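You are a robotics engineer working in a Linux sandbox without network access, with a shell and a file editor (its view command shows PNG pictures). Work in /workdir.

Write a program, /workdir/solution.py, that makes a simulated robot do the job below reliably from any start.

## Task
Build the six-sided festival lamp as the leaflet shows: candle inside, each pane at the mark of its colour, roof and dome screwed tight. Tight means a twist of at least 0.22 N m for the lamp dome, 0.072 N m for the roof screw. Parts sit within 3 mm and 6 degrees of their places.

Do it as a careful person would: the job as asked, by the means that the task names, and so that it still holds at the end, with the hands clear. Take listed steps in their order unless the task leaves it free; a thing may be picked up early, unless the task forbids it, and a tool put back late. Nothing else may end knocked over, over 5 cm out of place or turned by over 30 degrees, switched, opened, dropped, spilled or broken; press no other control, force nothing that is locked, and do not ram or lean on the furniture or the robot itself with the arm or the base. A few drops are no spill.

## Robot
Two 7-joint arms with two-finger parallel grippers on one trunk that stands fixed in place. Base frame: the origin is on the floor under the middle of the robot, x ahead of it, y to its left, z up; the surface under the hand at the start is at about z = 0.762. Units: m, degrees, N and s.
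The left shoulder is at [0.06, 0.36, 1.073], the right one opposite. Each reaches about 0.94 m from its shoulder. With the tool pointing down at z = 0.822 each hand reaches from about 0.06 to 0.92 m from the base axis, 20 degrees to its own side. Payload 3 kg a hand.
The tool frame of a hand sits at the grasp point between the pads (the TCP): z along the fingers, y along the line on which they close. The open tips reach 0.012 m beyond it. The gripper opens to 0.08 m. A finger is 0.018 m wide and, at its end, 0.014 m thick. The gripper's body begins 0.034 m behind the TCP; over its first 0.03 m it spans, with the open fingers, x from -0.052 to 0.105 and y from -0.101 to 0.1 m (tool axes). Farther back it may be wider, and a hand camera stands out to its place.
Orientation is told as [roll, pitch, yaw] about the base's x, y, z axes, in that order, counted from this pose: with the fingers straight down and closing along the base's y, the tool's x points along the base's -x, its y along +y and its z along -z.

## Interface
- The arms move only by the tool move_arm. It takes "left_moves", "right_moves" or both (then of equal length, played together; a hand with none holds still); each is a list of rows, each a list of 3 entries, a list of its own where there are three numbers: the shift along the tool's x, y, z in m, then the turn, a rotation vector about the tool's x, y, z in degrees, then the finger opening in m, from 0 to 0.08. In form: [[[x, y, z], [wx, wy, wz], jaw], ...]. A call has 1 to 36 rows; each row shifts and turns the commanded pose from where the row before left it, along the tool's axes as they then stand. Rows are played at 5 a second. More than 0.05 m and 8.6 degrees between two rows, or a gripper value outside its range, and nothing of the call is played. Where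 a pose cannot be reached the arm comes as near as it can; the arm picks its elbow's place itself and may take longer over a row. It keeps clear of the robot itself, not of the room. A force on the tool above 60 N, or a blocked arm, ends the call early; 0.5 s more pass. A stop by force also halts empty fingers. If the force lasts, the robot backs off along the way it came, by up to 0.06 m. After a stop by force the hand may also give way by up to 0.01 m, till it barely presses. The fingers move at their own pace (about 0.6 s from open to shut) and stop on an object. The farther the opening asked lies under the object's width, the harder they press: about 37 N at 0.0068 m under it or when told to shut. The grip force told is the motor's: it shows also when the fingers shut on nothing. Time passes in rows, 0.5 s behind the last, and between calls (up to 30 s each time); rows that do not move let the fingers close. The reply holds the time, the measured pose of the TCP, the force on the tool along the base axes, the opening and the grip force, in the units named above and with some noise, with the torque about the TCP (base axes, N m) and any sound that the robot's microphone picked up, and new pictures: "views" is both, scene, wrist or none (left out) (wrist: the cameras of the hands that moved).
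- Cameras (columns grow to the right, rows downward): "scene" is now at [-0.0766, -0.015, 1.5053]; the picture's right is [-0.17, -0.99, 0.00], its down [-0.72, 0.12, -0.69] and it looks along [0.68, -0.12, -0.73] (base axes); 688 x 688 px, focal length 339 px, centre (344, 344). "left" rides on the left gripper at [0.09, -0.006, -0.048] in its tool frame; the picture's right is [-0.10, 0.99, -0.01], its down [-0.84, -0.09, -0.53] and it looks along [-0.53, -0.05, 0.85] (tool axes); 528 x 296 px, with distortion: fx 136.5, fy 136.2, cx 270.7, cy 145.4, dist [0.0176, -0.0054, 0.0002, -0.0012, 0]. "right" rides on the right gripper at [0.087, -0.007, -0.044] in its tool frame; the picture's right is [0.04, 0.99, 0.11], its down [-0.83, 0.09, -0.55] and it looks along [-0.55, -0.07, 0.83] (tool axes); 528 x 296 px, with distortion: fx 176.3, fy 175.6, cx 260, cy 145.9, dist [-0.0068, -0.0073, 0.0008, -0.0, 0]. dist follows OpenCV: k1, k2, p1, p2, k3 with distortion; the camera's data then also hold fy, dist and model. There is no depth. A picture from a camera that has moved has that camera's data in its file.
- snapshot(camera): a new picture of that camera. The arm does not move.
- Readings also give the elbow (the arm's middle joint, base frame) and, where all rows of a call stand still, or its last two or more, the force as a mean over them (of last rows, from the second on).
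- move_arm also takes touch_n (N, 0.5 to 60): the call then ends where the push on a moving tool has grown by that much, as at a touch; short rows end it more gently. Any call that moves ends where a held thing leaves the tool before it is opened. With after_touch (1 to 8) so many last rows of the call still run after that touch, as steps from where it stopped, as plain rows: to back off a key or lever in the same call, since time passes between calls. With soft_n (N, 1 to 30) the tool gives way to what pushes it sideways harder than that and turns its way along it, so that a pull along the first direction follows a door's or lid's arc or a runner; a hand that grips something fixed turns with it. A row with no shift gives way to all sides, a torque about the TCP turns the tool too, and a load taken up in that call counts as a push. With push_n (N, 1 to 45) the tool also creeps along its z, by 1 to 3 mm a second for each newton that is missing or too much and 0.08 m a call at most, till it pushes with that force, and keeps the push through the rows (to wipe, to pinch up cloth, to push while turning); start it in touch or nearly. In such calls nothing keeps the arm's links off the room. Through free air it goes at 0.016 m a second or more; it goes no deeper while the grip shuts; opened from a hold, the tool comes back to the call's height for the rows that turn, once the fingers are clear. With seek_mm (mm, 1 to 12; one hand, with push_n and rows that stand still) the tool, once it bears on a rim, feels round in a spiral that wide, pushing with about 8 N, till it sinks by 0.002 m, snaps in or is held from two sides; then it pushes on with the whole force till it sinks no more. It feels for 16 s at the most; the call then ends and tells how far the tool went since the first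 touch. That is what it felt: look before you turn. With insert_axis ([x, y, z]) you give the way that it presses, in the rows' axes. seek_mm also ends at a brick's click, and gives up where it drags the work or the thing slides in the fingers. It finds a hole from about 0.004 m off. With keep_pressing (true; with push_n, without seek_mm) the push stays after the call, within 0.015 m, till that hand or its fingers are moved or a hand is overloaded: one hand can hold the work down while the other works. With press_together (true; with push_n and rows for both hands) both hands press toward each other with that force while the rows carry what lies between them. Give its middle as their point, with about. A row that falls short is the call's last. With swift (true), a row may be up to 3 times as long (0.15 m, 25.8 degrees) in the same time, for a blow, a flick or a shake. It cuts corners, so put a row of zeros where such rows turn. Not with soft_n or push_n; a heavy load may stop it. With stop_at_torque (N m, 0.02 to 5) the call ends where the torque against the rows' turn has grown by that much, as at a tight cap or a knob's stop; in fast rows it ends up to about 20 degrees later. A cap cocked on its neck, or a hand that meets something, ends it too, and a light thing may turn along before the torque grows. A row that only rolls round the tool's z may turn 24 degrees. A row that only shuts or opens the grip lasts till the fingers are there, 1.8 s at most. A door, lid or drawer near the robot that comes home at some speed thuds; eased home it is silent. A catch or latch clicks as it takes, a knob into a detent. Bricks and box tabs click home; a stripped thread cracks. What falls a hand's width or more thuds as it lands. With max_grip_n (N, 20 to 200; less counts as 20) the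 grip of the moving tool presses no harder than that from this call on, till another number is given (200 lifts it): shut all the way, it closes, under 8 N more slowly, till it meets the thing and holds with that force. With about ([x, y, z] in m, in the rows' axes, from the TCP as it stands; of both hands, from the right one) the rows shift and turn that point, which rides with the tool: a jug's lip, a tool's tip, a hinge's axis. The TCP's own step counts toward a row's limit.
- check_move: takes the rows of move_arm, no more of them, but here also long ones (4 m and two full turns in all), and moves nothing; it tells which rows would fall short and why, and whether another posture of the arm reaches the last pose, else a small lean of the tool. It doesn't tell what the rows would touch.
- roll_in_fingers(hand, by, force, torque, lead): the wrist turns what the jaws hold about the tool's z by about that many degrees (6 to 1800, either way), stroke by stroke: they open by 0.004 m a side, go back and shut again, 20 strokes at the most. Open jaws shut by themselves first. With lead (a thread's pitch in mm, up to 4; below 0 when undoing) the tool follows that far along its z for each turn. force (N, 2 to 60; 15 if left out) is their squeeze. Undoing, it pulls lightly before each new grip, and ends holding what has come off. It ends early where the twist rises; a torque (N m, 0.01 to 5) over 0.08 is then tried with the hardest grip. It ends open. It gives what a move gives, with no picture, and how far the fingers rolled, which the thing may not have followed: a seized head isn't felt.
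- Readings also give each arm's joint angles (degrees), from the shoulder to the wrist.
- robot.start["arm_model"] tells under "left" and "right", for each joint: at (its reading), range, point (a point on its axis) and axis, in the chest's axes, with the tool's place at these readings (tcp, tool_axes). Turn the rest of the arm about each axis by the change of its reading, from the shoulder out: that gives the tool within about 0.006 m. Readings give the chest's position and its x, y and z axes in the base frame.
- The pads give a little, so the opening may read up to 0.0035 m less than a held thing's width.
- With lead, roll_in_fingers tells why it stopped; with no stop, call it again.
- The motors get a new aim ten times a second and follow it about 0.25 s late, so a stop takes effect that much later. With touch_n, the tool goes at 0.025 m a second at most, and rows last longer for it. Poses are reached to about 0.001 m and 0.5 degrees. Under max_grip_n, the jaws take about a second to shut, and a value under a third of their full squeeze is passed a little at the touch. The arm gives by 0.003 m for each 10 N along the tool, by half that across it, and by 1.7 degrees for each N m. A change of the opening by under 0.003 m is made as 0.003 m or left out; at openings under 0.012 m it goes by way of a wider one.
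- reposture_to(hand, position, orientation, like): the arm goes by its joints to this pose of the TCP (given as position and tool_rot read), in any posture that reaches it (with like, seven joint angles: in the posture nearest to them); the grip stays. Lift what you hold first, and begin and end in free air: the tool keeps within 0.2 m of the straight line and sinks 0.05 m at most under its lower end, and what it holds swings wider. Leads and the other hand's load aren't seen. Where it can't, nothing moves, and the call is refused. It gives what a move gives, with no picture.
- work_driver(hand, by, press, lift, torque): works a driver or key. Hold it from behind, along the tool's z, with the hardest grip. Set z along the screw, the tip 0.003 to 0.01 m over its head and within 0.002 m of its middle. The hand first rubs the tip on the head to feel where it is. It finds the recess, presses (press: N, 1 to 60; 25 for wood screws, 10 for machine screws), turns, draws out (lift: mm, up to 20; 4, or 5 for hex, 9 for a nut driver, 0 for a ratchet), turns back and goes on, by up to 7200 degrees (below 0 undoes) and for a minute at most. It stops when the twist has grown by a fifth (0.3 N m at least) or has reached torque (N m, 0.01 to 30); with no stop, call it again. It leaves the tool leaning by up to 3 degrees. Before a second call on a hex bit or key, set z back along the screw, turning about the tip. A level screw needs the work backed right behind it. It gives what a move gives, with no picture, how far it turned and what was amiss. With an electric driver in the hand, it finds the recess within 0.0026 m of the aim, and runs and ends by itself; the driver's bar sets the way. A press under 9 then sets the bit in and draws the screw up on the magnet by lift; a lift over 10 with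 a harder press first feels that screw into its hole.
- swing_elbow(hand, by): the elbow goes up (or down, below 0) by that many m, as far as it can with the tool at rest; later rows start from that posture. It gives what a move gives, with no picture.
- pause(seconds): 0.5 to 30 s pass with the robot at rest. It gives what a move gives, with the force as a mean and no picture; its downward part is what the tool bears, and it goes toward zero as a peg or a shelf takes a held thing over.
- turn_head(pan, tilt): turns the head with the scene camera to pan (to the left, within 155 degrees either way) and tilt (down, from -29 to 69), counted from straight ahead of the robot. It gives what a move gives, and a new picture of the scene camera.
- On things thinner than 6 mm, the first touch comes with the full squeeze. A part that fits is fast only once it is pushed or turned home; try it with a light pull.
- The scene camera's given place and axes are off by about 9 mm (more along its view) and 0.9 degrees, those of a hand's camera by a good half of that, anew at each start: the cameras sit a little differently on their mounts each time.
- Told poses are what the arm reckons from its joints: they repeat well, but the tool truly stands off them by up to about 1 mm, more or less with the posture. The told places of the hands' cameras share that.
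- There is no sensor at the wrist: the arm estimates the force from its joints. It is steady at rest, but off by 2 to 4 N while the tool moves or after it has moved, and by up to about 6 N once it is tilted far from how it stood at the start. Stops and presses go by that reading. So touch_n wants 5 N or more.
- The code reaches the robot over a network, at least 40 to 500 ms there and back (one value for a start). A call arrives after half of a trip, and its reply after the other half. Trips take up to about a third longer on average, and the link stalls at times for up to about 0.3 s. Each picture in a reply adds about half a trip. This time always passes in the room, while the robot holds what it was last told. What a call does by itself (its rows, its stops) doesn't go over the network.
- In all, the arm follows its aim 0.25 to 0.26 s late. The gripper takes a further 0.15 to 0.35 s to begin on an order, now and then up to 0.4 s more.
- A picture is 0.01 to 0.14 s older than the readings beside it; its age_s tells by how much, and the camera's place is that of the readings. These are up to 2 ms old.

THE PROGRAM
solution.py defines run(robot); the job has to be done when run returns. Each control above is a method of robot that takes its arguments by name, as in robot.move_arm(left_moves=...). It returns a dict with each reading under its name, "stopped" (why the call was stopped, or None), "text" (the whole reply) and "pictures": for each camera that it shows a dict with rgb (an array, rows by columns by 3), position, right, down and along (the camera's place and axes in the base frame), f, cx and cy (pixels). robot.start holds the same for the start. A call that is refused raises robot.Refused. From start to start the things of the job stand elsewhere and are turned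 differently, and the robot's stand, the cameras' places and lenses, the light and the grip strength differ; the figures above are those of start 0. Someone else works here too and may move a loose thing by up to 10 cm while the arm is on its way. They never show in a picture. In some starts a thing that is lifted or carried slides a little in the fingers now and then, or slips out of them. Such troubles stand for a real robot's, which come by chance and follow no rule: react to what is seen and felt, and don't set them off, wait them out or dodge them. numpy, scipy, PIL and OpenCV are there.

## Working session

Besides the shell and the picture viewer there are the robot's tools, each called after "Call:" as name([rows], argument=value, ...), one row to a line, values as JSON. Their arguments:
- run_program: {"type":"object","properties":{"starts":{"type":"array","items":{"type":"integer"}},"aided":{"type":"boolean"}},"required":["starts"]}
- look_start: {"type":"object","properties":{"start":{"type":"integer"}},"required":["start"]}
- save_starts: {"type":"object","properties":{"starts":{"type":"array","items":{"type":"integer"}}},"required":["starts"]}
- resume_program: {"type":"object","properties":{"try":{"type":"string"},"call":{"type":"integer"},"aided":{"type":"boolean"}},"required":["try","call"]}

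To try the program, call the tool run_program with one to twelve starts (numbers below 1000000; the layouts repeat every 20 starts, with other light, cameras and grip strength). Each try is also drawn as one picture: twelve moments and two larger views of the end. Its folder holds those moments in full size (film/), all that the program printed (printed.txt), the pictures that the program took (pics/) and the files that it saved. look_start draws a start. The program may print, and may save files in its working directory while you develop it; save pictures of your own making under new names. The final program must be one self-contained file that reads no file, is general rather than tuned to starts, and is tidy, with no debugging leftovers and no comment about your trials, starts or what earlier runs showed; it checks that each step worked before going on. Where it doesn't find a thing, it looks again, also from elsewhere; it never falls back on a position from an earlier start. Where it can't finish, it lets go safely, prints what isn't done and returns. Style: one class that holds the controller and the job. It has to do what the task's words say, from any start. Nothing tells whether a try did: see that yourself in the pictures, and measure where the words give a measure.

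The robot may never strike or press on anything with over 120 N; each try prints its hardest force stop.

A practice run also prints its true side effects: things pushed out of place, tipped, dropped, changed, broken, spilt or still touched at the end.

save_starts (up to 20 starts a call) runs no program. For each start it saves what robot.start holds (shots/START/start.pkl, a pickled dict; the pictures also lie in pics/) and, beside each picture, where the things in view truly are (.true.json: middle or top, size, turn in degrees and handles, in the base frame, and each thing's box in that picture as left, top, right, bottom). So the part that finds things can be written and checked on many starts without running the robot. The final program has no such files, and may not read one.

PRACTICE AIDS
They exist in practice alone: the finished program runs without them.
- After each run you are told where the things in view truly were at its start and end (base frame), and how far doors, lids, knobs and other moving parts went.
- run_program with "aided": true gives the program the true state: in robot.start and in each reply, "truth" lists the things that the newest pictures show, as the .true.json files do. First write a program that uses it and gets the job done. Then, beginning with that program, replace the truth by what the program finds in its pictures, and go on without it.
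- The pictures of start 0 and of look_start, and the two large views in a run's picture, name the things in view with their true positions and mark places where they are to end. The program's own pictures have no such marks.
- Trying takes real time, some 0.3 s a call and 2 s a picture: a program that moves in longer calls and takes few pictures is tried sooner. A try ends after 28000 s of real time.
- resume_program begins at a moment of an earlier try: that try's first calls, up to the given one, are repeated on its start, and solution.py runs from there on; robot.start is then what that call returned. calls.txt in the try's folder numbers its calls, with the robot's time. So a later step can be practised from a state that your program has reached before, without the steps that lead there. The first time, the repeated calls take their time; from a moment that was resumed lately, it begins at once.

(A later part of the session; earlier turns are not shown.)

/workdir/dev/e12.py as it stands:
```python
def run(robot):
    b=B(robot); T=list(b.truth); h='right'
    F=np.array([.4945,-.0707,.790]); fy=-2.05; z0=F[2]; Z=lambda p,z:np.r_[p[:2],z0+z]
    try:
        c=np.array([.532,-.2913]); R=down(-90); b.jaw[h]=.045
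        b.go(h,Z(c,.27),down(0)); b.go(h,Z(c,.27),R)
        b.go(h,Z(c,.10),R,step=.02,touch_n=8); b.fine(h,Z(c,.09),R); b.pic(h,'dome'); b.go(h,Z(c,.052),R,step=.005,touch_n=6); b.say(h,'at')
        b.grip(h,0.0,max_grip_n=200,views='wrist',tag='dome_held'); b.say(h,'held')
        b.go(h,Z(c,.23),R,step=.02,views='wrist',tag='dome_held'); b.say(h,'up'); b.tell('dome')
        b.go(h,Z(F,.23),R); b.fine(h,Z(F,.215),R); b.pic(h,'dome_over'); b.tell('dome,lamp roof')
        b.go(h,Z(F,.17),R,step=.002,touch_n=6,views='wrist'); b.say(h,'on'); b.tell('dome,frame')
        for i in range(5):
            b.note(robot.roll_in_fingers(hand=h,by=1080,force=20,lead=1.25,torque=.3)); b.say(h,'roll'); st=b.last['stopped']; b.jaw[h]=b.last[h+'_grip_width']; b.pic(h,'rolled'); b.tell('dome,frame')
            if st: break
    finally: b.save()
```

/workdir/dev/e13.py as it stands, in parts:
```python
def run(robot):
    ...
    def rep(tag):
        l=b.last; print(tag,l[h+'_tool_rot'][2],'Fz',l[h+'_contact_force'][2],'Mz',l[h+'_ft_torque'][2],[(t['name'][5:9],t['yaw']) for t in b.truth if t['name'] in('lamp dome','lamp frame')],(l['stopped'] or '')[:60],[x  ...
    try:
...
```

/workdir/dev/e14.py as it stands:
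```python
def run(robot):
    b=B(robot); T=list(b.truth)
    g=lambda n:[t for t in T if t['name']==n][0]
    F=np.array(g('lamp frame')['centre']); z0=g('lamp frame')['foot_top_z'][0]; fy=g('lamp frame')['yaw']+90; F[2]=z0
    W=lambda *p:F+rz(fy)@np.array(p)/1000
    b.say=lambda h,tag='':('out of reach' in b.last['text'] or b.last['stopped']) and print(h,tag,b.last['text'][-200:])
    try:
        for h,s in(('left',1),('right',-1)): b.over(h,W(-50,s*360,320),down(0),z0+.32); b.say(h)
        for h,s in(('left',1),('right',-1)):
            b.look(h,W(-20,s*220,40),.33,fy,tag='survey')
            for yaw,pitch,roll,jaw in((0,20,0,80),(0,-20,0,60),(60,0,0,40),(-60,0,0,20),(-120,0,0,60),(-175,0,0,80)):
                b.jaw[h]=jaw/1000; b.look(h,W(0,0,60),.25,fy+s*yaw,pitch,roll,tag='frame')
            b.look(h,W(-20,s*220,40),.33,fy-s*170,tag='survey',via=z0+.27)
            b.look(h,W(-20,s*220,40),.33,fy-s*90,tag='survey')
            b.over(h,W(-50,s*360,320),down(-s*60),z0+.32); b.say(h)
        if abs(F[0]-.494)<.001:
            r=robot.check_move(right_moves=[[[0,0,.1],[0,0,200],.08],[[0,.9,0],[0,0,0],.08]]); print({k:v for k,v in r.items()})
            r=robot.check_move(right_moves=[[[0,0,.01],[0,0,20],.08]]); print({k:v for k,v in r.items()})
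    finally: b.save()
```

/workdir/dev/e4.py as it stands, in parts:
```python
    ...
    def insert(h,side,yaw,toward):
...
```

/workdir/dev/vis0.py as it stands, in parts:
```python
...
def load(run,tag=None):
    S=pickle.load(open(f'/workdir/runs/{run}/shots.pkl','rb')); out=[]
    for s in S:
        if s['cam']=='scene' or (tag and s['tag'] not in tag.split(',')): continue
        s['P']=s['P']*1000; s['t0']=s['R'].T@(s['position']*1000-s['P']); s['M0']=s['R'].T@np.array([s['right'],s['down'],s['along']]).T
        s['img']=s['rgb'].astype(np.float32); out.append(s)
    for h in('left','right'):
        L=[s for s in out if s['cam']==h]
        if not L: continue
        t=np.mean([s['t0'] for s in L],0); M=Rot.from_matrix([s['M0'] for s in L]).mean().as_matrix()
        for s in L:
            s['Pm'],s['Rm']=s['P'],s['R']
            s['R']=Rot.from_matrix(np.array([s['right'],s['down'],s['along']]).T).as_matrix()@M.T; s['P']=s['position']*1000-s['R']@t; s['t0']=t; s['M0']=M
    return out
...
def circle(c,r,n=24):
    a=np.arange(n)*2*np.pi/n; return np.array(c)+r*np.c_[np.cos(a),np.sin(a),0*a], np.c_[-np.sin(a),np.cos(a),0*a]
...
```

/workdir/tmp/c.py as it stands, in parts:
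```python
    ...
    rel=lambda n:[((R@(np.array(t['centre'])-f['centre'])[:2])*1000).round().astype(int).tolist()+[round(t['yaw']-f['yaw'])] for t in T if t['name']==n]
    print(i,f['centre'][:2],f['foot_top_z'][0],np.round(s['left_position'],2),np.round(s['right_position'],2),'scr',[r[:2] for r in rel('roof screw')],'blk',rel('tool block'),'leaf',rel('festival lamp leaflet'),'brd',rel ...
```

View /workdir/tmp/m.png

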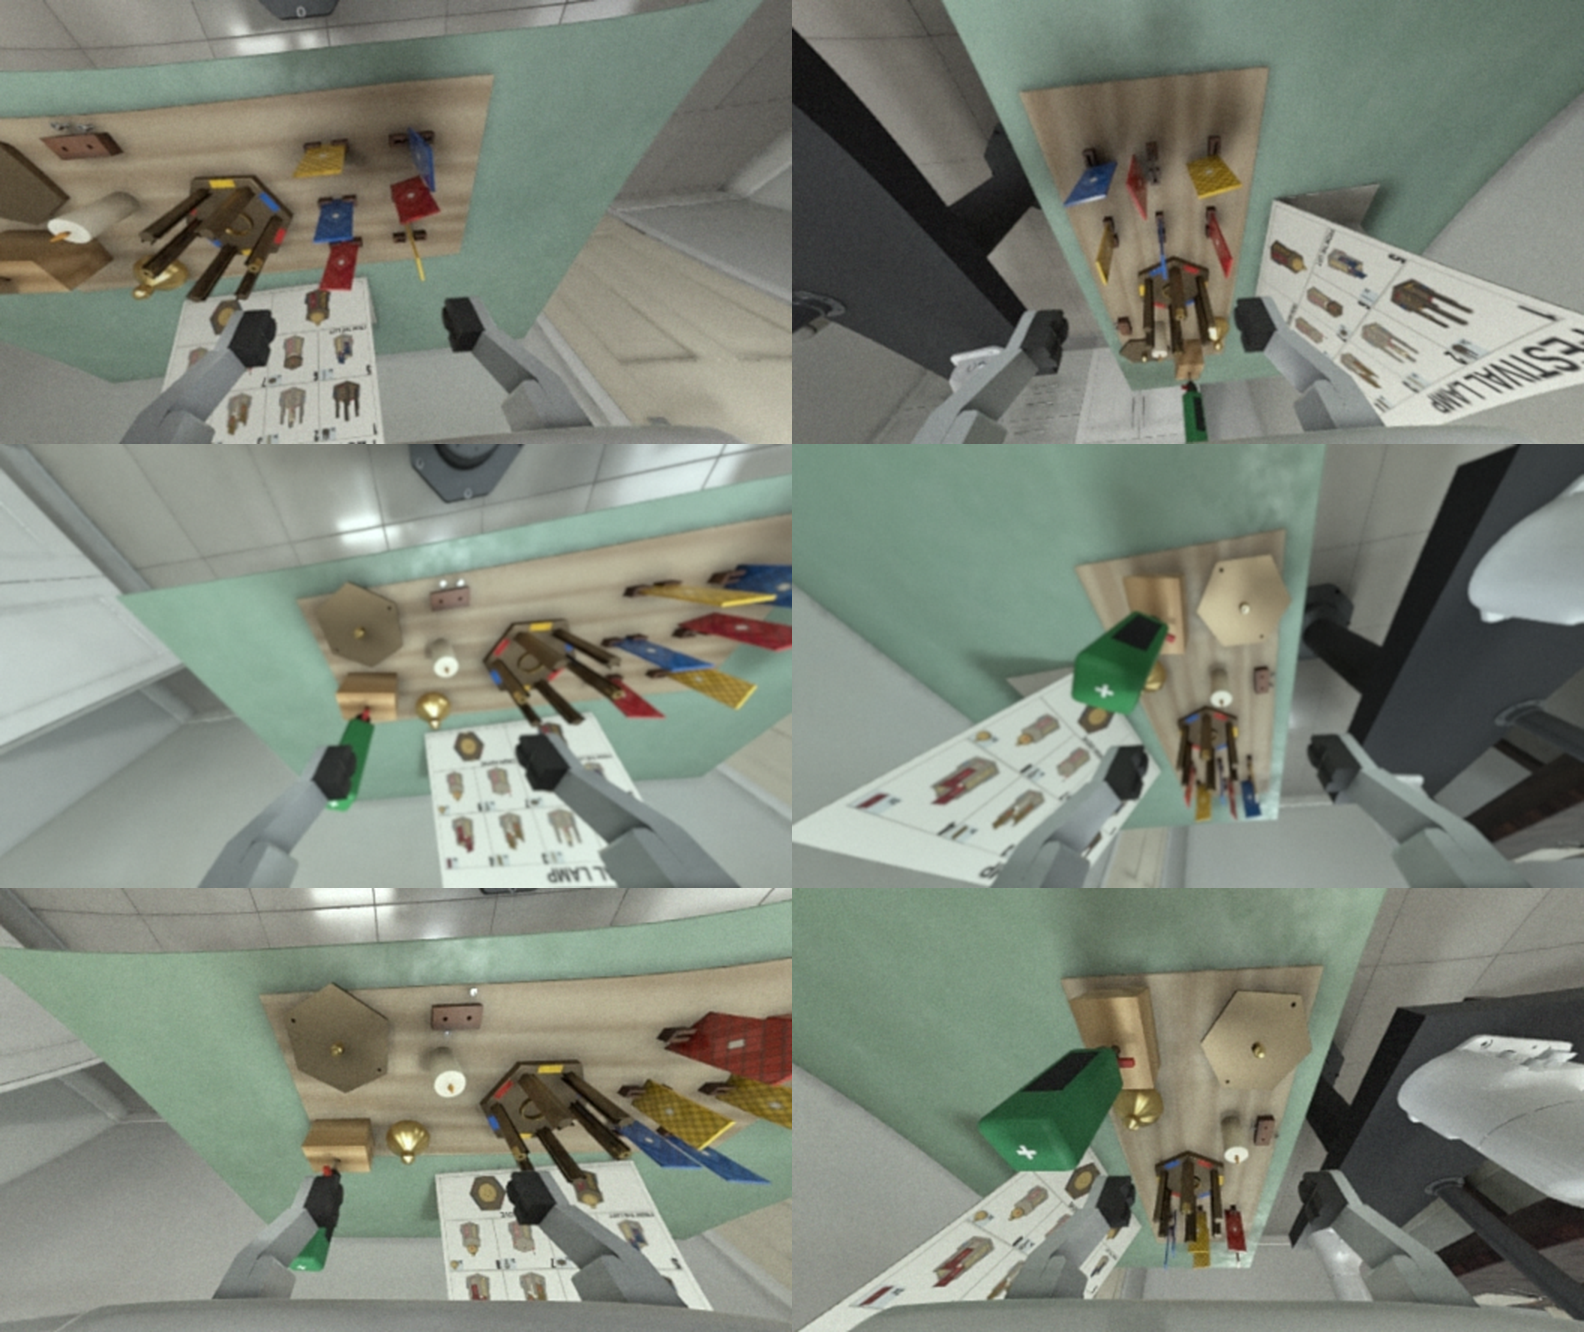

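```bash
cd /workdir
mkdir -p src && cat > src/10_head.py <<'EOF'
"""Builds the six-sided festival lamp. Lengths are in mm, angles in degrees, poses 4 x 4 matrices."""
from itertools import product
from types import SimpleNamespace

import cv2
import numpy as np
from numpy.linalg import inv, norm
from scipy.spatial import ConvexHull, cKDTree
from scipy.spatial.transform import Rotation


# ---------------------------------------------------------------- geometry

def pose(x=0.0, y=0.0, z=0.0, yaw=0.0, pitch=0.0, roll=0.0):
    result = np.eye(4)
    result[:3, :3] = Rotation.from_euler("xyz", [roll, pitch, yaw], degrees=True).as_matrix()
    result[:3, 3] = x, y, z
    return result


def turn(vector, about=(0, 0, 0)):
    """The motion that turns by a rotation vector about a point."""
    result = np.eye(4)
    result[:3, :3] = Rotation.from_rotvec(vector, degrees=True).as_matrix()
    result[:3, 3] = about - result[:3, :3] @ about
    return result


def rotvec(place):
    return Rotation.from_matrix(place[:3, :3]).as_rotvec(degrees=True)


def carry(place, points):
    """Points as a pose, or each of a stack of poses, puts them."""
    points = np.asarray(points, place.dtype)
    shift = place[..., None, :3, 3] if points.ndim > 1 else place[..., :3, 3]
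    return points @ np.swapaxes(place[..., :3, :3], -1, -2) + shift


def unit(vectors):
    return vectors / (norm(vectors, axis=-1, keepdims=True) + 1e-9)


def box(xs, ys, zs):
    return np.array(list(product(xs, ys, zs)), float)


def lathe(*profile, sides=32, start=0.0):
    """The corners of regular polygons about the z axis, one for each (radius, height)."""
    angles = np.radians(start + np.arange(sides) * 360 / sides)
    return np.array([(r * np.cos(a), r * np.sin(a), z) for r, z in profile for a in angles])


def patch(xs, ys, z):
    return box(xs, ys, [z])[[0, 2, 3, 1]]


def shape(solids, marks=(), plain=(), spacing=5.0):
    """A model of convex solids and flat marks, with points along their edges. Plain solids only hide."""
    edges = []
    for corners in solids:
        hull = ConvexHull(corners)
        for face, side in product(range(len(hull.simplices)), range(3)):
            other = hull.neighbors[face, side]
            normals = hull.equations[[face, other], :3]
            if other > face and normals[0] @ normals[1] < 0.9999:
                edges.append((*corners[np.delete(hull.simplices[face], side)], *normals))
    for corners in marks:
        normal = unit(np.cross(corners[1] - corners[0], corners[2] - corners[1]))
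        edges += [(a, b, normal, normal) for a, b in zip(corners, np.roll(corners, -1, 0))]
    samples = []
    for a, b, first, second in edges:
        count = max(1, int(norm(b - a) / spacing))
        samples += [(a + (b - a) * (k + 1) / (count + 1), unit(b - a), first, second) for k in range(count)]
    points, tangents, first, second = np.swapaxes(samples, 0, 1)
    bodies = [*solids, *plain]
    return SimpleNamespace(
        points=points, tangents=tangents, first=first, second=second, sharp=(first * second).sum(1) < 0.8,
        flat=(first == second).all(1), corners=np.vstack(bodies),
        planes=[np.unique(ConvexHull(corners).equations.round(5), axis=0) for corners in bodies],
        balls=[(corners.mean(0), norm(corners - corners.mean(0), axis=1).max()) for corners in bodies])


EOF
cat > src/20_models.py <<'EOF'
# ---------------------------------------------------------------- the kit and the hand

DOWN = pose(pitch=180)
SIDE = {"left": 1, "right": -1}
POST_TOP, POST_CIRCLE, BASE_TOP, SLOT_RADIUS = 122.0, 66.0, 16.0, 57.16
POSTS = [pose(yaw=angle) @ pose(POST_CIRCLE) for angle in range(30, 360, 60)]
SCREW_POSTS = [pose(y=POST_CIRCLE), pose(y=-POST_CIRCLE)]
SIDES = [pose(yaw=angle) for angle in range(0, 360, 60)]

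FRAME = shape(
    [lathe((88, 0), (88, BASE_TOP), sides=6, start=30)],
    marks=[carry(side, patch((64, 75), (-17, 17), BASE_TOP)) for side in SIDES] + [lathe((23, 25))]
    + [carry(post, lathe((radius, POST_TOP), sides=16)) for post in SCREW_POSTS for radius in (2.6, 7)],
    plain=[carry(post, lathe((7, BASE_TOP), (7, POST_TOP), sides=12)) for post in POSTS]
    + [carry(side, box((53.5, 61), (21 * way, 33 * way), (BASE_TOP, POST_TOP))) for side in SIDES for way in (1, -1)])
PANE = shape([box((-25.5, 25.5), (-2, 2), (0, 104))], spacing=4)
CANDLE = shape([lathe((19, 0), (19, 80))], plain=[lathe((4, 80), (4, 88), (1, 96), sides=8)])
ROOF = shape([lathe((79.5, 0), (79.5, 10), sides=6, start=30), lathe((8, 10), (8, 27), sides=16),
              lathe((4, 27), (4, 37), sides=12)],
             marks=[carry(post, lathe((2.8, 10), sides=16)) for post in SCREW_POSTS])
DOME = shape([lathe((44, 0), (44, 8), (38, 22), (26, 36), (13, 44)), lathe((13, 44), (13, 57), (1, 70), sides=16)])
SCREW = shape([lathe((4.5, 9), (4.5, 13), sides=16), lathe((2.2, 0), (2.2, 9), sides=12)], spacing=1.5)
HOLDER = shape([box((-14, 14), (-30, 30), (0, 18))])
BLOCK = shape([box((-35, 35), (-52.5, 52.5), (0, 70))], marks=[lathe((6, 70), sides=16)])
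DRIVER = shape([box((-21, 21), (-21, 21), (110, 220)), lathe((3.7, 10), (3.7, 86), sides=12)],
               plain=[lathe((13.5, 86), (13.5, 110), sides=12)])
BOARD = shape([box((-160, 160), (-400, 400), (-10, 0))], spacing=20)
FINGER = shape([box((-9, 9), (0, 9.5), (-8, 12))], plain=[box((-9, 9), (9.5, 14), (-34, 12))], spacing=2)


EOF
cat > src/30_see.py <<'EOF'
class LampBuilder:
    def __init__(self, robot):
        self.robot = robot
        self.cameras = {}
        self.parts = []
        self.note(robot.start)

    # ------------------------------------------------------------ pictures

    def note(self, reply):
        """Takes in a reply's readings and pictures."""
        self.reply = reply
        self.views = [self.view(name, picture) for name, picture in (reply.get("pictures") or {}).items()]
        return reply

    def tool(self, hand):
        roll, pitch, yaw = self.reply[hand + "_tool_rot"]
        return pose(*np.multiply(self.reply[hand + "_position"], 1000), yaw, pitch, roll) @ DOWN

    def view(self, name, picture):
        told = pose(*np.multiply(picture["position"], 1000))
        told[:3, :3] = Rotation.from_matrix(np.c_[picture["right"], picture["down"], picture["along"]]).as_matrix()
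        if name not in self.cameras:
            mount = inv(self.tool(name)) @ told if name in SIDE else np.eye(4)
            self.cameras[name] = SimpleNamespace(told=mount, mount=mount, error=np.zeros(9))
        camera = self.cameras[name]
        image = cv2.GaussianBlur(np.asarray(picture["rgb"], np.float32), (0, 0), 0.6)
        slopes = [cv2.Scharr(image, -1, *order, scale=1 / 32) for order in ((1, 0), (0, 1))]
        return SimpleNamespace(
            name=name, camera=camera, tool=told @ inv(camera.told), image=image, slopes=slopes,
            grain=np.percentile(norm(slopes[0], axis=2), 40), jaw=1000 * self.reply.get(name + "_grip_width", 0),
            focal=np.array([picture["f"], picture.get("fy", picture["f"])]),
            centre=np.array([picture["cx"], picture["cy"]]), dist=picture.get("dist", np.zeros(5)))

    @staticmethod
    def project(view, points):
        """The pixels of points, and which of them lie in the picture."""
        x, y, z = np.moveaxis(carry(inv(view.tool @ view.camera.mount).astype(points.dtype), points), -1, 0)
        x, y = x / np.maximum(z, 1), y / np.maximum(z, 1)
        k1, k2, p1, p2, k3 = map(float, view.dist)
        r2 = np.minimum(x * x + y * y, 5)
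        gain = 1 + r2 * (k1 + r2 * (k2 + r2 * k3))
        fx, fy = map(float, view.focal * (1 + view.camera.error[6] / 100))
        cx, cy = map(float, view.centre + view.camera.error[7:])
        u = fx * (x * gain + 2 * p1 * x * y + p2 * (r2 + 2 * x * x)) + cx
        v = fy * (y * gain + 2 * p2 * x * y + p1 * (r2 + 2 * y * y)) + cy
        rows, columns = view.image.shape[:2]
        return np.stack([u, v], -1), (z > 10) & (r2 < 3) & (u > 3) & (u < columns - 4) & (v > 3) & (v < rows - 4)

    @staticmethod
    def sample(image, pixels):
        grid = pixels.reshape(len(pixels), -1, 2).astype(np.float32)
        return cv2.remap(image, grid, None, cv2.INTER_CUBIC).reshape(*pixels.shape[:-1], -1)

    @staticmethod
    def fingers(jaw):
        return [SimpleNamespace(shape=FINGER, pose=pose(yaw=yaw) @ pose(y=jaw / 2), hand=True) for yaw in (0, 180)]

    @staticmethod
    def seen_at(part, view):
        return view.tool @ part.pose if part.hand else part.pose

    def in_sight(self, view, points, own=None):
        """Which points lie in the picture with no known thing before them."""
        clear = self.project(view, points)[1]
        eye = (view.tool @ view.camera.mount)[:3, 3]
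        things = [part for part in self.parts
                  if part.pose is not None and part.hand in (None, view.name) and part is not own]
        things += [own] * (own is not None) + self.fingers(view.jaw) * (view.name in SIDE)
        for thing in things:
            back = inv(self.seen_at(thing, view))
            origin = carry(back, eye)
            rays = carry(back, points) - origin
            ways = unit(rays)
            for planes, (centre, radius) in zip(thing.shape.planes, thing.shape.balls):
                centre = centre - origin
                near = np.flatnonzero(clear & (centre @ centre - (ways @ centre) ** 2 < radius ** 2))
                if len(near):
                    rate = rays[near] @ planes[:, :3].T + 1e-9
                    cross = -(planes[:, :3] @ origin + planes[:, 3] + 0.1) / rate
                    enter = np.where(rate < 0, cross, 0).max(1)
                    clear[near] = enter >= np.where(rate > 0, cross, 1).min(1)
        return clear

    def outline(self, view, part):
        """The points on a part's edges that a view shows, and the edges' directions."""
        model, place = part.shape, self.seen_at(part, view)
        rays = (inv(place) @ view.tool @ view.camera.mount)[:3, 3] - model.points
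        first, second = (rays * model.first).sum(1) > 0, (rays * model.second).sum(1) > 0
        shown = np.flatnonzero((first ^ second) | (first & model.sharp))
        shown = shown[self.in_sight(view, carry(place, model.points[shown]), part)]
        return carry(place, model.points[shown]), model.tangents[shown] @ place[:3, :3].T

    def match(self, view, points, tangents, reach):
        """For each edge point: the normal in the picture, and how far along it the picture's edge lies."""
        pixels = self.project(view, points)[0]
        along = unit(self.project(view, points + 0.1 * tangents)[0] - pixels)
        normals = along[:, ::-1] * [1, -1]
        steps = np.arange(-np.ceil(reach) - 0.5, np.ceil(reach) + 0.6, 0.5)
        line = pixels[:, None] + steps[:, None] * normals[:, None]
        slopes = np.stack([self.sample(slope, line) for slope in view.slopes], -1)
        across = norm(np.einsum("nscd,nd->nsc", slopes, normals), axis=2)
        aslant = norm(np.einsum("nscd,nd->nsc", slopes, along), axis=2)[:, 1:-1]
        before, here, after = across[:, :-2], across[:, 1:-1], across[:, 2:]
        peaks = (here > before) & (here >= after) & (here > 1.7 * aslant) & (here > 2.5 * view.grain)
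        best = np.arange(len(points)), (peaks * np.sqrt(here) * np.exp(-(steps[1:-1] / reach) ** 2)).argmax(1)
        bend = np.minimum(before[best] - 2 * here[best] + after[best], -1e-6)
        offsets = steps[best[1] + 1] + 0.25 * (before[best] - after[best]) / bend
        return pixels, normals, np.where(peaks[best], offsets, 1e3), here[best] / view.grain

    def equations(self, view, part, pivot, reach):
        """How a part's edges move in a view with its pose and the camera's errors, and how far they should."""
        points, tangents = self.outline(view, part)
        if not len(points):
            return np.zeros((0, 15)), np.zeros(0), np.zeros(0)
        pixels, normals, offsets, contrast = self.match(view, points, tangents, reach)
        push = np.stack([((self.project(view, points + step)[0] - pixels) * normals).sum(1)
                         for step in 0.01 * np.eye(3)], 1) / 0.01
        in_tool, push_in_tool = carry(inv(view.tool), points), push @ view.tool[:3, :3]
        if part.hand:
            points, push = in_tool, push_in_tool
        rates = np.c_[push, np.radians(np.cross(points - pivot, push)), -push_in_tool,
                      -np.radians(np.cross(in_tool - view.camera.mount[:3, 3], push_in_tool)),
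                      ((pixels - view.centre) * normals).sum(1) / 100, normals]
        crowd = cKDTree(np.c_[pixels, 3 * abs(normals)])
        weights = contrast ** 2 / (contrast ** 2 + 25) / crowd.query_ball_point(crowd.data, 2.0, return_length=True)
        return rates, offsets, weights

    def fit(self, part, views, slack, reach=4.0, camera=None, pivot=None):
        """Lays a part's edges on the pictures' edges, within the slack of its six freedoms.

        With a camera, that camera's mount and lens are fitted too. Returns the share of edges found.
        """
        start = part.pose
        pivot = start[:3, 3] if pivot is None else pivot
        spread = np.r_[slack, CAMERA_SLACK if camera else np.full(9, 1e-6)]
        state = np.r_[np.zeros(6), camera.error if camera else np.zeros(9)]
        for reach in np.r_[np.geomspace(reach, 1.5, int(3 + reach)), 1.5, 1.5]:
            found = [self.equations(view, part, pivot + state[:3], reach) for view in views]
            score = np.mean(np.r_[[0] * 3, abs(np.concatenate([offsets for _, offsets, _ in found])) < 0.9])
            if camera and USE_FINGERS:
                for view in views:
                    for finger in self.fingers(view.jaw):
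                        rates, offsets, weights = self.equations(view, finger, 0, 2 * reach)
                        found.append((rates * (np.arange(15) >= 6) / 2, offsets / 2, weights / 2))
            rates, offsets, weights = map(np.concatenate, zip(*found))
            step = np.zeros(15)
            for _ in range(4):
                trust = 4 * weights * (offsets < 100) / (1 + (3 * (offsets - rates @ step) / reach) ** 2) ** 1.5
                step = np.linalg.solve(rates.T * trust @ rates + np.diag(spread ** -2.0),
                                       rates.T * trust @ offsets - state / spread ** 2)
            state = state + step
            part.pose = pose(*state[:3]) @ turn(state[3:6], pivot) @ start
            if camera:
                camera.error = state[6:]
                camera.mount = pose(*state[6:9]) @ turn(state[9:12], camera.told[:3, 3]) @ camera.told
        return score

EOF
cat >> src/20_models.py <<'EOF'
CAMERA_SLACK = np.array([5, 5, 5, 0.5, 0.5, 0.5, 1.0, 1.0, 1.0])
USE_FINGERS = False


EOF
cat > dev/lab.py <<'EOF'
import sys,glob,pickle,time,numpy as np,cv2
from types import SimpleNamespace as NS
np.set_printoptions(precision=2,suppress=True,linewidth=220)
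open('/workdir/main.py','w').write(''.join(open(f).read() for f in sorted(glob.glob('/workdir/src/*.py'))))
sys.path.insert(0,'/workdir'); import main as M
from main import *
def old(run):
    "load an old-style shots.pkl -> builder, views (with .tag,.truth)"
    S=pickle.load(open(f'/workdir/runs/{run}/shots.pkl','rb'))
    b=LampBuilder.__new__(LampBuilder); b.cameras={}; b.parts=[]; V=[]
    for s in S:
        c=s['cam']; b.reply={}
        if c!='scene': b.reply={c+'_position':s['P'],c+'_tool_rot':Rotation.from_matrix(s['R']@np.diag([-1,1,-1])).as_euler('xyz',degrees=True),c+'_grip_width':s['jaw']}
        v=b.view(c,s); v.tag=s['tag']; v.truth=s['truth']; v.rgb=s['rgb']; V.append(v)
    return b,V
def things(V):
    T={}
    for v in V:
        for t in v.truth or []:
            if not any(u['name']==t['name'] and norm(np.subtract(u['centre'],t['centre']))<.006 for u in T.values()): T[len(T)]=t
    return list(T.values())
def tpose(t,dyaw=0): return pose(t['centre'][0]*1000,t['centre'][1]*1000,t['foot_top_z'][0]*1000,t['yaw']+dyaw)
def part(shape,p,hand=None,**k): return NS(shape=shape,pose=p,hand=hand,**k)
def six(T): return np.r_[T[:3,3],Rotation.from_matrix(T[:3,:3]).as_euler('xyz',degrees=True)]
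def draw(b,v,parts,sc=3,box=None,gamma=.75,pad=12):
    L=[]
    for p in parts:
        X,T=b.outline(v,p)
        if len(X): L.append(b.match(v,X,T,1.5)[:3])
    if box is None:
        U=np.vstack([l[0] for l in L]) if L else np.array([[0,0],[100,100]]); box=np.r_[np.maximum(U.min(0)-pad,0),U.max(0)+pad].astype(int)
    im=v.rgb[box[1]:box[3],box[0]:box[2]]
    if sc>30: sc=sc/max(im.shape[:2])
    im=cv2.resize((255*(im/255)**gamma).astype(np.uint8),None,fx=sc,fy=sc,interpolation=cv2.INTER_CUBIC)
    for u,n,o in L:
        for q,e in zip(u,o): cv2.circle(im,tuple((((q-box[:2]+.5)*sc-.5)*16).astype(int).tolist()),20,(0,255,0) if abs(e)<.9 else (255,0,255),-1,cv2.LINE_AA,4)
    return im
def sheet(ims,cols,out='/workdir/tmp/m.png'):
    h=max(i.shape[0] for i in ims); w=max(i.shape[1] for i in ims); R=-(-len(ims)//cols); W=np.zeros((R*h,cols*w,3),np.uint8)
    for k,i in enumerate(ims): W[k//cols*h:k//cols*h+i.shape[0],k%cols*w:k%cols*w+i.shape[1]]=i
    cv2.imwrite(out,W[...,::-1])
EOF
cat > dev/t1.py <<'EOF'
from lab import *
out={}
for k in (1,6,7,9,10,14,15,17):
    b,V=old(f'025_start{k}'); T=things(V); tf=tpose([t for t in T if t['name']=='lamp frame'][0],90)
    for h in('left','right'):
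        W=[v for v in V if v.name==h and v.tag!='start']; f=part(FRAME,tf@pose(2,-2,1,1)); b.parts=[f]; t=time.time()
        s=b.fit(f,W,[20,20,20,.1,.1,5],reach=9,camera=b.cameras[h])
        s=b.fit(f,W,[20,20,20,.1,.1,5],reach=3,camera=b.cameras[h])
        print(k,h[0],int(W[0].focal[0]),f'{s:.2f}',six(f.pose)-six(tf),b.cameras[h].error,f'{time.time()-t:.1f}s g{W[1].grain:.1f}'); out[k,h]=(b.cameras[h].mount,b.cameras[h].error,f.pose)
pickle.dump(out,open('/workdir/tmp/cal.pkl','wb'))
EOF
cd dev && python3 t1.py
```

```text
1 l 138 0.72 [ 0.49 -0.34 -1.49  0.22  0.1   0.25] [-2.79 -2.47 -1.08  0.34 -0.4  -0.08  1.06 -0.99  0.89] 0.4s g1.1
1 r 113 0.71 [-0.   -0.14 26.29 -0.07  0.04  0.38] [ -1.79   3.47 -24.94   0.53  -0.69  -0.31  -1.03   0.69  -0.7 ] 0.4s g0.9
6 l 131 0.75 [-0.35 -0.65 -0.95  0.07  0.09 -0.48] [-4.46 -4.35  9.99 -0.48 -0.53  0.27  0.82 -0.31  0.52] 0.4s g1.1
6 r 198 0.81 [-0.18  0.09 -2.17 -0.17  0.13 -0.39] [-2.74  1.39 -1.45 -0.18 -0.32 -0.2   1.53  0.4   1.29] 0.3s g1.1
7 l 116 0.78 [ 0.96 -0.71 -3.57  0.07  0.01 -0.21] [  8.43  -0.58 -11.46  -0.47   0.18   0.18  -0.32  -0.83   0.39] 0.4s g0.7
7 r 142 0.82 [ 0.24 -0.7  -1.27 -0.07 -0.06 -0.59] [ 2.79  1.42 -5.7  -0.03 -0.45 -0.01  0.55  0.57 -0.07] 0.4s g1.4
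9 l 133 0.82 [-0.34 -1.23 -2.7   0.13  0.03  0.26] [ 2.97  2.43 -5.8   0.39 -0.46 -0.1   0.57 -0.41  1.08] 0.4s g1.4
9 r 162 0.84 [ 0.48  0.17 -1.39 -0.08  0.07  0.13] [  5.19  -1.36 -10.74   0.03  -0.2   -0.91   0.23  -0.02   0.37] 0.4s g1.4
10 l 134 0.80 [ 0.4  -0.39 -1.25  0.16  0.01 -0.3 ] [ 7.08  2.73 -9.5   0.08 -0.38 -0.29  0.35 -0.54  0.79] 0.3s g1.3
10 r 165 0.43 [ 1.18  0.71 10.74  0.06  0.02  0.96] [  3.32  -7.59 -28.15  -1.01   0.56  -1.25  -0.05  -0.11  -0.49] 0.4s g1.3
14 l 122 0.78 [ 0.16 -0.03 -2.15  0.1   0.01  0.24] [ 0.58  3.38 -0.43  0.1  -0.68 -0.5   0.58 -0.11 -0.25] 0.3s g1.5
14 r 215 0.81 [ 0.82  0.71 -3.23 -0.13  0.1  -0.12] [ 2.45  2.03  0.12 -0.24 -0.27  0.29  2.39 -0.2   1.22] 0.4s g1.1
15 l 175 0.53 [  5.72 -10.34 -10.19   0.11  -0.21   0.16] [ 5.31 -1.6  -5.43  0.39 -0.75 -0.3   0.22 -1.55 -0.53] 0.3s g0.8
15 r 150 0.78 [-1.14  1.64 -2.7  -0.08  0.2  -0.4 ] [ 4.93 -3.28 -7.73 -0.41 -0.57 -0.17  0.98  0.39  0.71] 0.3s g1.6
17 l 142 0.78 [-0.33 -0.82 -2.97  0.17  0.07 -0.22] [ 1.15  0.   -3.87 -0.16 -0.51  0.35  1.25 -0.94  0.88] 0.3s g1.3
17 r 117 0.70 [ 0.31  0.43 -2.55 -0.05  0.04  0.03] [-3.31  5.96  1.57  0.36 -0.48 -0.36  0.94  0.31 -0.28] 0.3s g1.0
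```

```bash
cd /workdir/dev && cat > t2.py <<'EOF'
from lab import *
cal=pickle.load(open('/workdir/tmp/cal.pkl','rb')); ims=[]
for k,h in ((14,'right'),(6,'right')):
    b,V=old(f'025_start{k}'); c=b.cameras[h]; c.mount,c.error,p=cal[k,h]; f=part(FRAME,p); b.parts=[f]
    W=[v for v in V if v.name==h and v.tag=='frame']
    v=W[2 if k==14 else 0]; ims.append(draw(b,v,[f]+b.fingers(v.jaw),3,np.array([0,0,528,296])))
sheet(ims,1)
EOF
python3 t2.py
```

```text
(no output)
```

View /workdir/tmp/m.png

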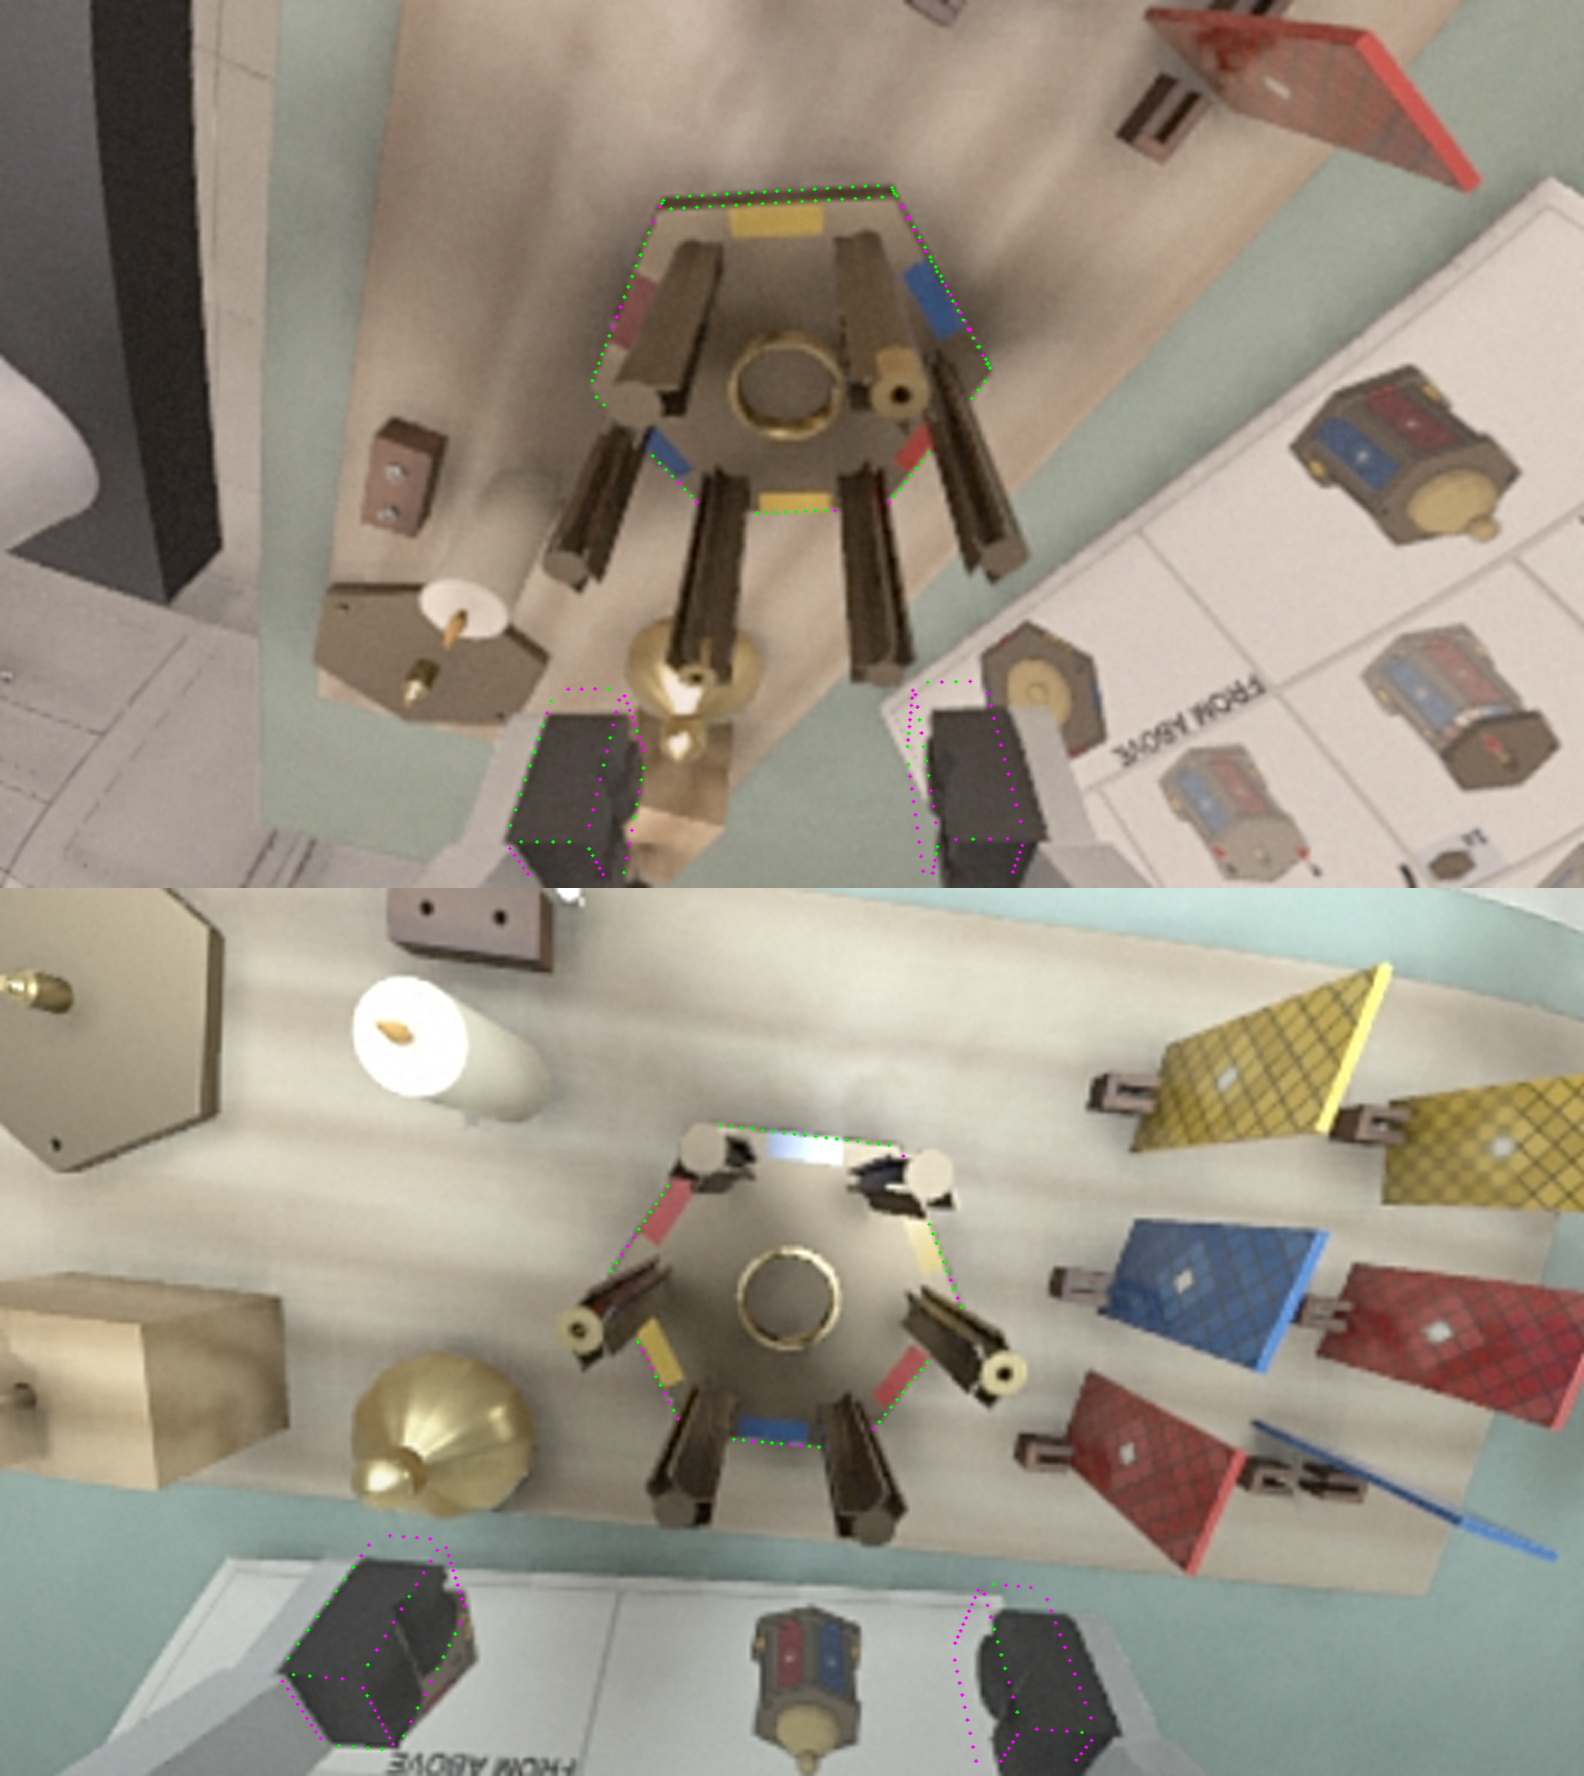

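```bash
cd /workdir && python3 - <<'EOF'
import re
p='src/10_head.py'; s=open(p).read()
s=s.replace("""        points=points, tangents=tangents, first=first, second=second, sharp=(first * second).sum(1) < 0.8,
        flat=(first == second).all(1), corners=np.vstack(bodies),""","""        points=points, tangents=tangents, first=first, second=second, corners=np.vstack(bodies),
        sharp=((first * second).sum(1) < 0.8) | (first == second).all(1),""")
open(p,'w').write(s)
p='src/30_see.py'; s=open(p).read()
s=s.replace("""picture["cy"]]), dist""","""picture["cy"]]) - 0.5, dist""")
open(p,'w').write(s)
EOF
cd dev && sed -i 's/reach=9,/reach=14,/' t1.py && python3 t1.py
```

```text
1 l 138 0.66 [0.61 0.01 0.51 0.16 0.14 0.27] [-5.42 -1.26  1.23  0.39  0.13 -0.1  -0.08 -0.04 -0.07] 0.7s g1.1
1 r 113 0.74 [-0.03 -0.14 -1.6  -0.02  0.03  0.27] [-1.87  0.09 -1.01  0.45 -0.15 -0.36 -0.16  0.35 -0.57] 0.7s g0.9
6 l 131 0.77 [-0.48 -0.32 -0.19  0.03  0.03 -0.46] [-5.52 -3.15 15.96 -0.27 -0.08  0.47 -0.3   0.   -1.36] 0.7s g1.1
6 r 198 0.78 [-0.39 -0.12 -0.41 -0.01  0.02 -0.48] [-5.69 -0.85  3.26 -0.16  0.36 -0.3  -0.17 -0.07 -1.22] 0.7s g1.1
7 l 116 0.73 [ 0.77 -0.6  -1.75 -0.06 -0.04 -0.24] [  7.41   0.9  -10.92  -0.32   0.41   0.27  -0.8   -0.13   0.23] 0.7s g0.7
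7 r 142 0.76 [ 0.04 -0.81  0.14 -0.09  0.06 -0.57] [ 1.18  0.62 -4.06  0.05  0.16 -0.   -0.11  0.64 -1.36] 0.7s g1.4
9 l 133 0.78 [-0.62 -0.97 -0.64 -0.01 -0.05  0.28] [ 1.85  1.23 -4.43  0.28  0.16  0.12 -0.06 -0.31 -0.36] 0.7s g1.4
9 r 162 0.80 [ 0.33 -0.08 -0.09  0.02 -0.06  0.16] [ 3.47 -3.7  -7.53 -0.05  0.27 -0.99 -0.72 -0.08 -1.17] 0.7s g1.4
10 l 134 0.77 [ 0.3  -0.07 -0.21  0.04 -0.09 -0.25] [ 5.98  2.71 -6.73  0.08  0.29 -0.23 -0.27 -0.25 -0.84] 0.7s g1.3
10 r 165 0.69 [ 0.5   0.21 -0.18  0.   -0.   -0.33] [-3.24  8.31  0.06 -0.16  0.09  0.26 -0.42  0.31 -1.21] 0.7s g1.3
14 l 122 0.78 [ 0.35  0.15 -0.72  0.1  -0.04  0.19] [-0.99  1.33  2.97 -0.   -0.4  -0.38 -0.51 -0.23 -0.85] 0.7s g1.5
14 r 215 0.75 [ 0.67  0.44 -0.59  0.05 -0.02 -0.05] [-1.55  0.32  4.53 -0.29  0.6   0.22  0.34 -0.25 -1.93] 0.7s g1.1
15 l 175 0.82 [-0.93 -0.15 -0.6   0.02  0.09 -0.31] [-7.75 -1.57  5.68 -0.17 -0.04 -0.2  -0.26 -0.37 -0.94] 0.7s g0.8
15 r 150 0.76 [-1.19  1.65 -0.61  0.12  0.08 -0.34] [ 2.44 -2.74 -3.88 -0.17  0.05 -0.18 -0.43  0.45 -0.96] 0.7s g1.6
17 l 142 0.74 [-0.25 -0.65 -1.62  0.07  0.04 -0.25] [-1.39  1.05  2.04 -0.14  0.03  0.32 -0.49 -0.15 -0.78] 0.7s g1.3
17 r 117 0.67 [ 0.43  0.17 -0.42 -0.   -0.05 -0.32] [-7.13  3.79  1.54  0.36  0.16 -0.33 -0.01  0.09 -0.41] 0.7s g1.0
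```

```bash
cd /workdir/dev && cat >> lab.py <<'EOF'
def geofit(make,g,sets,slack,cam=None,rounds=(3,2,1.5,1.5),prior=3):
    "sets: (builder, part, views). fits dict g of shape parameters"
    names=list(g); g0=np.array([g[n] for n in names],float); x=g0.copy()
    for reach in rounds:
        S=make(**dict(zip(names,x))); D=[]
        key=lambda s:np.c_[s.points,abs(s.tangents)]
        for j in range(len(x)):
            S2=make(**dict(zip(names,x+1e-3*(np.arange(len(x))==j)))); d=(S2.points[cKDTree(key(S2)).query(key(S))[1]]-S.points); d-=S.tangents*(d*S.tangents).sum(1)[:,None]; d/=1e-3; d[norm(d,axis=1)>5]=0; D.append(d)
        D=np.array(D); tree=cKDTree(S.points); H=np.eye(len(x))/prior**2; r=-(x-g0)/prior**2; sc=[]
        for b,p,W in sets:
            p.shape=S; c=W[0].camera if cam else None
            sc.append(b.fit(p,W,slack,reach=reach,camera=c)); A=[];O=[];Wt=[]
            for v in W:
                X,_=b.outline(v,p)
                if not len(X): continue
                T=b.seen_at(p,v); i=tree.query(carry(inv(T),X))[1]; a,o,w=b.equations(v,p,p.pose[:3,3],reach)
                A.append(np.c_[a,np.einsum('pnk,nk->np',D[:,i],a[:,:3]@p.pose[:3,:3])]); O.append(o); Wt.append(w)
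            A,O,Wt=map(np.concatenate,(A,O,Wt)); t=4*Wt*(O<100)/(1+(2*O/reach)**2)**1.5
            N=A.T*t@A; y=A.T*t@O; N[:15,:15]+=np.diag(np.r_[slack,M.CAMERA_SLACK if cam else np.full(9,1e-6)]**-2.)
            K=N[15:,:15]@inv(N[:15,:15]); H+=N[15:,15:]-K@N[:15,15:]; r+=y[15:]-K@y[:15]
        x=x+1.3*np.linalg.solve(H,r)
    print({n:round(float(v),2) for n,v in zip(names,x)},'score',np.round(sc,2)); return dict(zip(names,x))
EOF
cat > t3.py <<'EOF'
from lab import *
cal=pickle.load(open('/workdir/tmp/cal.pkl','rb'))
def frame(R,zb,z0,a0,a1,hw,zm,rr,zr,ri,rh,rp,pc):
    SP=[pose(y=pc),pose(y=-pc)]
    return shape([lathe((R,z0),(R,zb),sides=6,start=30)],marks=[carry(s,patch((a0,a1),(-hw,hw),zb+zm)) for s in SIDES]+[lathe((rr,zr))]+[carry(p,lathe((r,122),sides=16)) for p in SP for r in(rh,rp)],
     plain=[carry(post, lathe((6.8, BASE_TOP), (6.8, POST_TOP), sides=12)) for post in POSTS]+[carry(side, box((53.5, 61), (21 * way, 33 * way), (BASE_TOP, POST_TOP))) for side in SIDES for way in (1, -1)])
sets=[]
M.CAMERA_SLACK[6:]=.01
for k in (1,6,7,9,10,14,15,17):
    for h in('left','right'):
        b,V=old(f'025_start{k}'); c=b.cameras[h]; c.mount,c.error,p=cal[k,h]; f=part(FRAME,p); b.parts=[f]; sets.append((b,f,[v for v in V if v.name==h and v.tag!='start']))
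        del V
g=geofit(frame,dict(R=88,zb=16,z0=0,a0=64,a1=75,hw=17,zm=.3,rr=23,zr=25,ri=20,rh=2.6,rp=7,pc=66),sets,[20,20,20,.1,.1,5],cam=True,rounds=(3,2,2,1.5,1.5))
M.CAMERA_SLACK[6:]=1
for b,f,W in sets:
    e=W[0].camera.error.copy(); z=f.pose[2,3]; b.fit(f,W,[20,20,20,.1,.1,5],reach=2,camera=W[0].camera); print(e[:6],round(z,1),W[0].camera.error-e,round(f.pose[2,3],1))
EOF
python3 t3.py
```

```text
{'R': 87.04, 'zb': 15.58, 'z0': 0.34, 'a0': 63.36, 'a1': 75.0, 'hw': 17.16, 'zm': 1.02, 'rr': 22.48, 'zr': 22.67, 'ri': 20.0, 'rh': 2.39, 'rp': 7.31, 'pc': 65.97} score [0.71 0.75 0.78 0.86 0.75 0.78 0.8  0.84 0.8  0.76 0.8  0.82 0.87 0.79 0.78 0.69]
[-5.57 -1.23  1.87  0.39  0.   -0.18] 747.2 [ 0.13  0.02 -0.35 -0.01 -0.23  0.01  0.08 -0.    0.6 ] 747.2
[-2.29 -0.09 -0.33  0.55 -0.51 -0.33] 744.6 [-0.28  0.37  0.38 -0.08 -0.05 -0.03 -0.2   0.33  0.13] 744.5
[-6.03 -2.94 16.08 -0.12 -0.61  0.47] 750.0 [ 0.24  0.05 -0.33  0.01 -0.15 -0.01  0.14  0.04  0.35] 750.0
[-5.77 -0.51  3.87 -0.16 -0.03 -0.27] 749.4 [ 0.13 -0.09 -0.18  0.01 -0.03  0.01  0.09 -0.13  0.09] 749.4
[  8.07   1.61 -10.36  -0.27   0.39   0.4 ] 808.8 [-0.73 -0.24  0.3  -0.01 -0.25 -0.05 -0.39 -0.08  0.66] 809.0
[ 0.59  0.1  -3.03  0.16 -0.38  0.09] 810.9 [ 0.36  0.26 -0.35 -0.1  -0.06 -0.06  0.2   0.45  0.13] 810.9
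[ 1.45  1.46 -3.72  0.22 -0.05  0.09] 753.6 [ 0.39  0.05 -0.73  0.02 -0.23  0.01  0.26 -0.06  0.55] 753.7
[ 3.99 -3.45 -7.76 -0.04 -0.16 -1.  ] 753.6 [-0.69 -0.03  0.58  0.02 -0.1   0.02 -0.39 -0.14  0.36] 753.7
[ 5.82  3.12 -6.28  0.05 -0.11 -0.21] 733.8 [-0.11 -0.08  0.07  0.02 -0.08  0.01 -0.07 -0.09  0.22] 733.9
[-3.55  8.    0.16 -0.13 -0.31  0.26] 734.0 [-0.36  0.03  0.29 -0.01 -0.12 -0.01 -0.22  0.06  0.41] 734.1
[-0.52  1.62  2.57 -0.06 -0.87 -0.38] 789.4 [-0.38 -0.2   0.57  0.05  0.11  0.02 -0.26 -0.22 -0.22] 789.4
[-2.55  0.41  6.14 -0.28  0.04  0.19] 789.4 [ 0.57 -0.07 -0.51  0.01  0.06  0.01  0.32 -0.13 -0.3 ] 789.3
[-7.75 -1.17  6.34 -0.22 -0.36 -0.25] 723.9 [ 0.07 -0.19 -0.19  0.06 -0.13  0.03  0.05 -0.39  0.38] 724.0
[ 2.57 -2.96 -3.65 -0.06 -0.36 -0.14] 724.3 [-0.12  0.26  0.09 -0.08 -0.08 -0.03 -0.08  0.38  0.25] 724.4
[-1.1   1.22  2.33 -0.17 -0.36  0.31] 743.1 [-0.27 -0.03  0.32  0.02 -0.02  0.   -0.17 -0.07  0.06] 743.2
[-7.62  3.56  2.34  0.38  0.   -0.37] 744.7 [-0.34  0.12  0.46 -0.04  0.01 -0.01 -0.23  0.15 -0.02] 744.7
```

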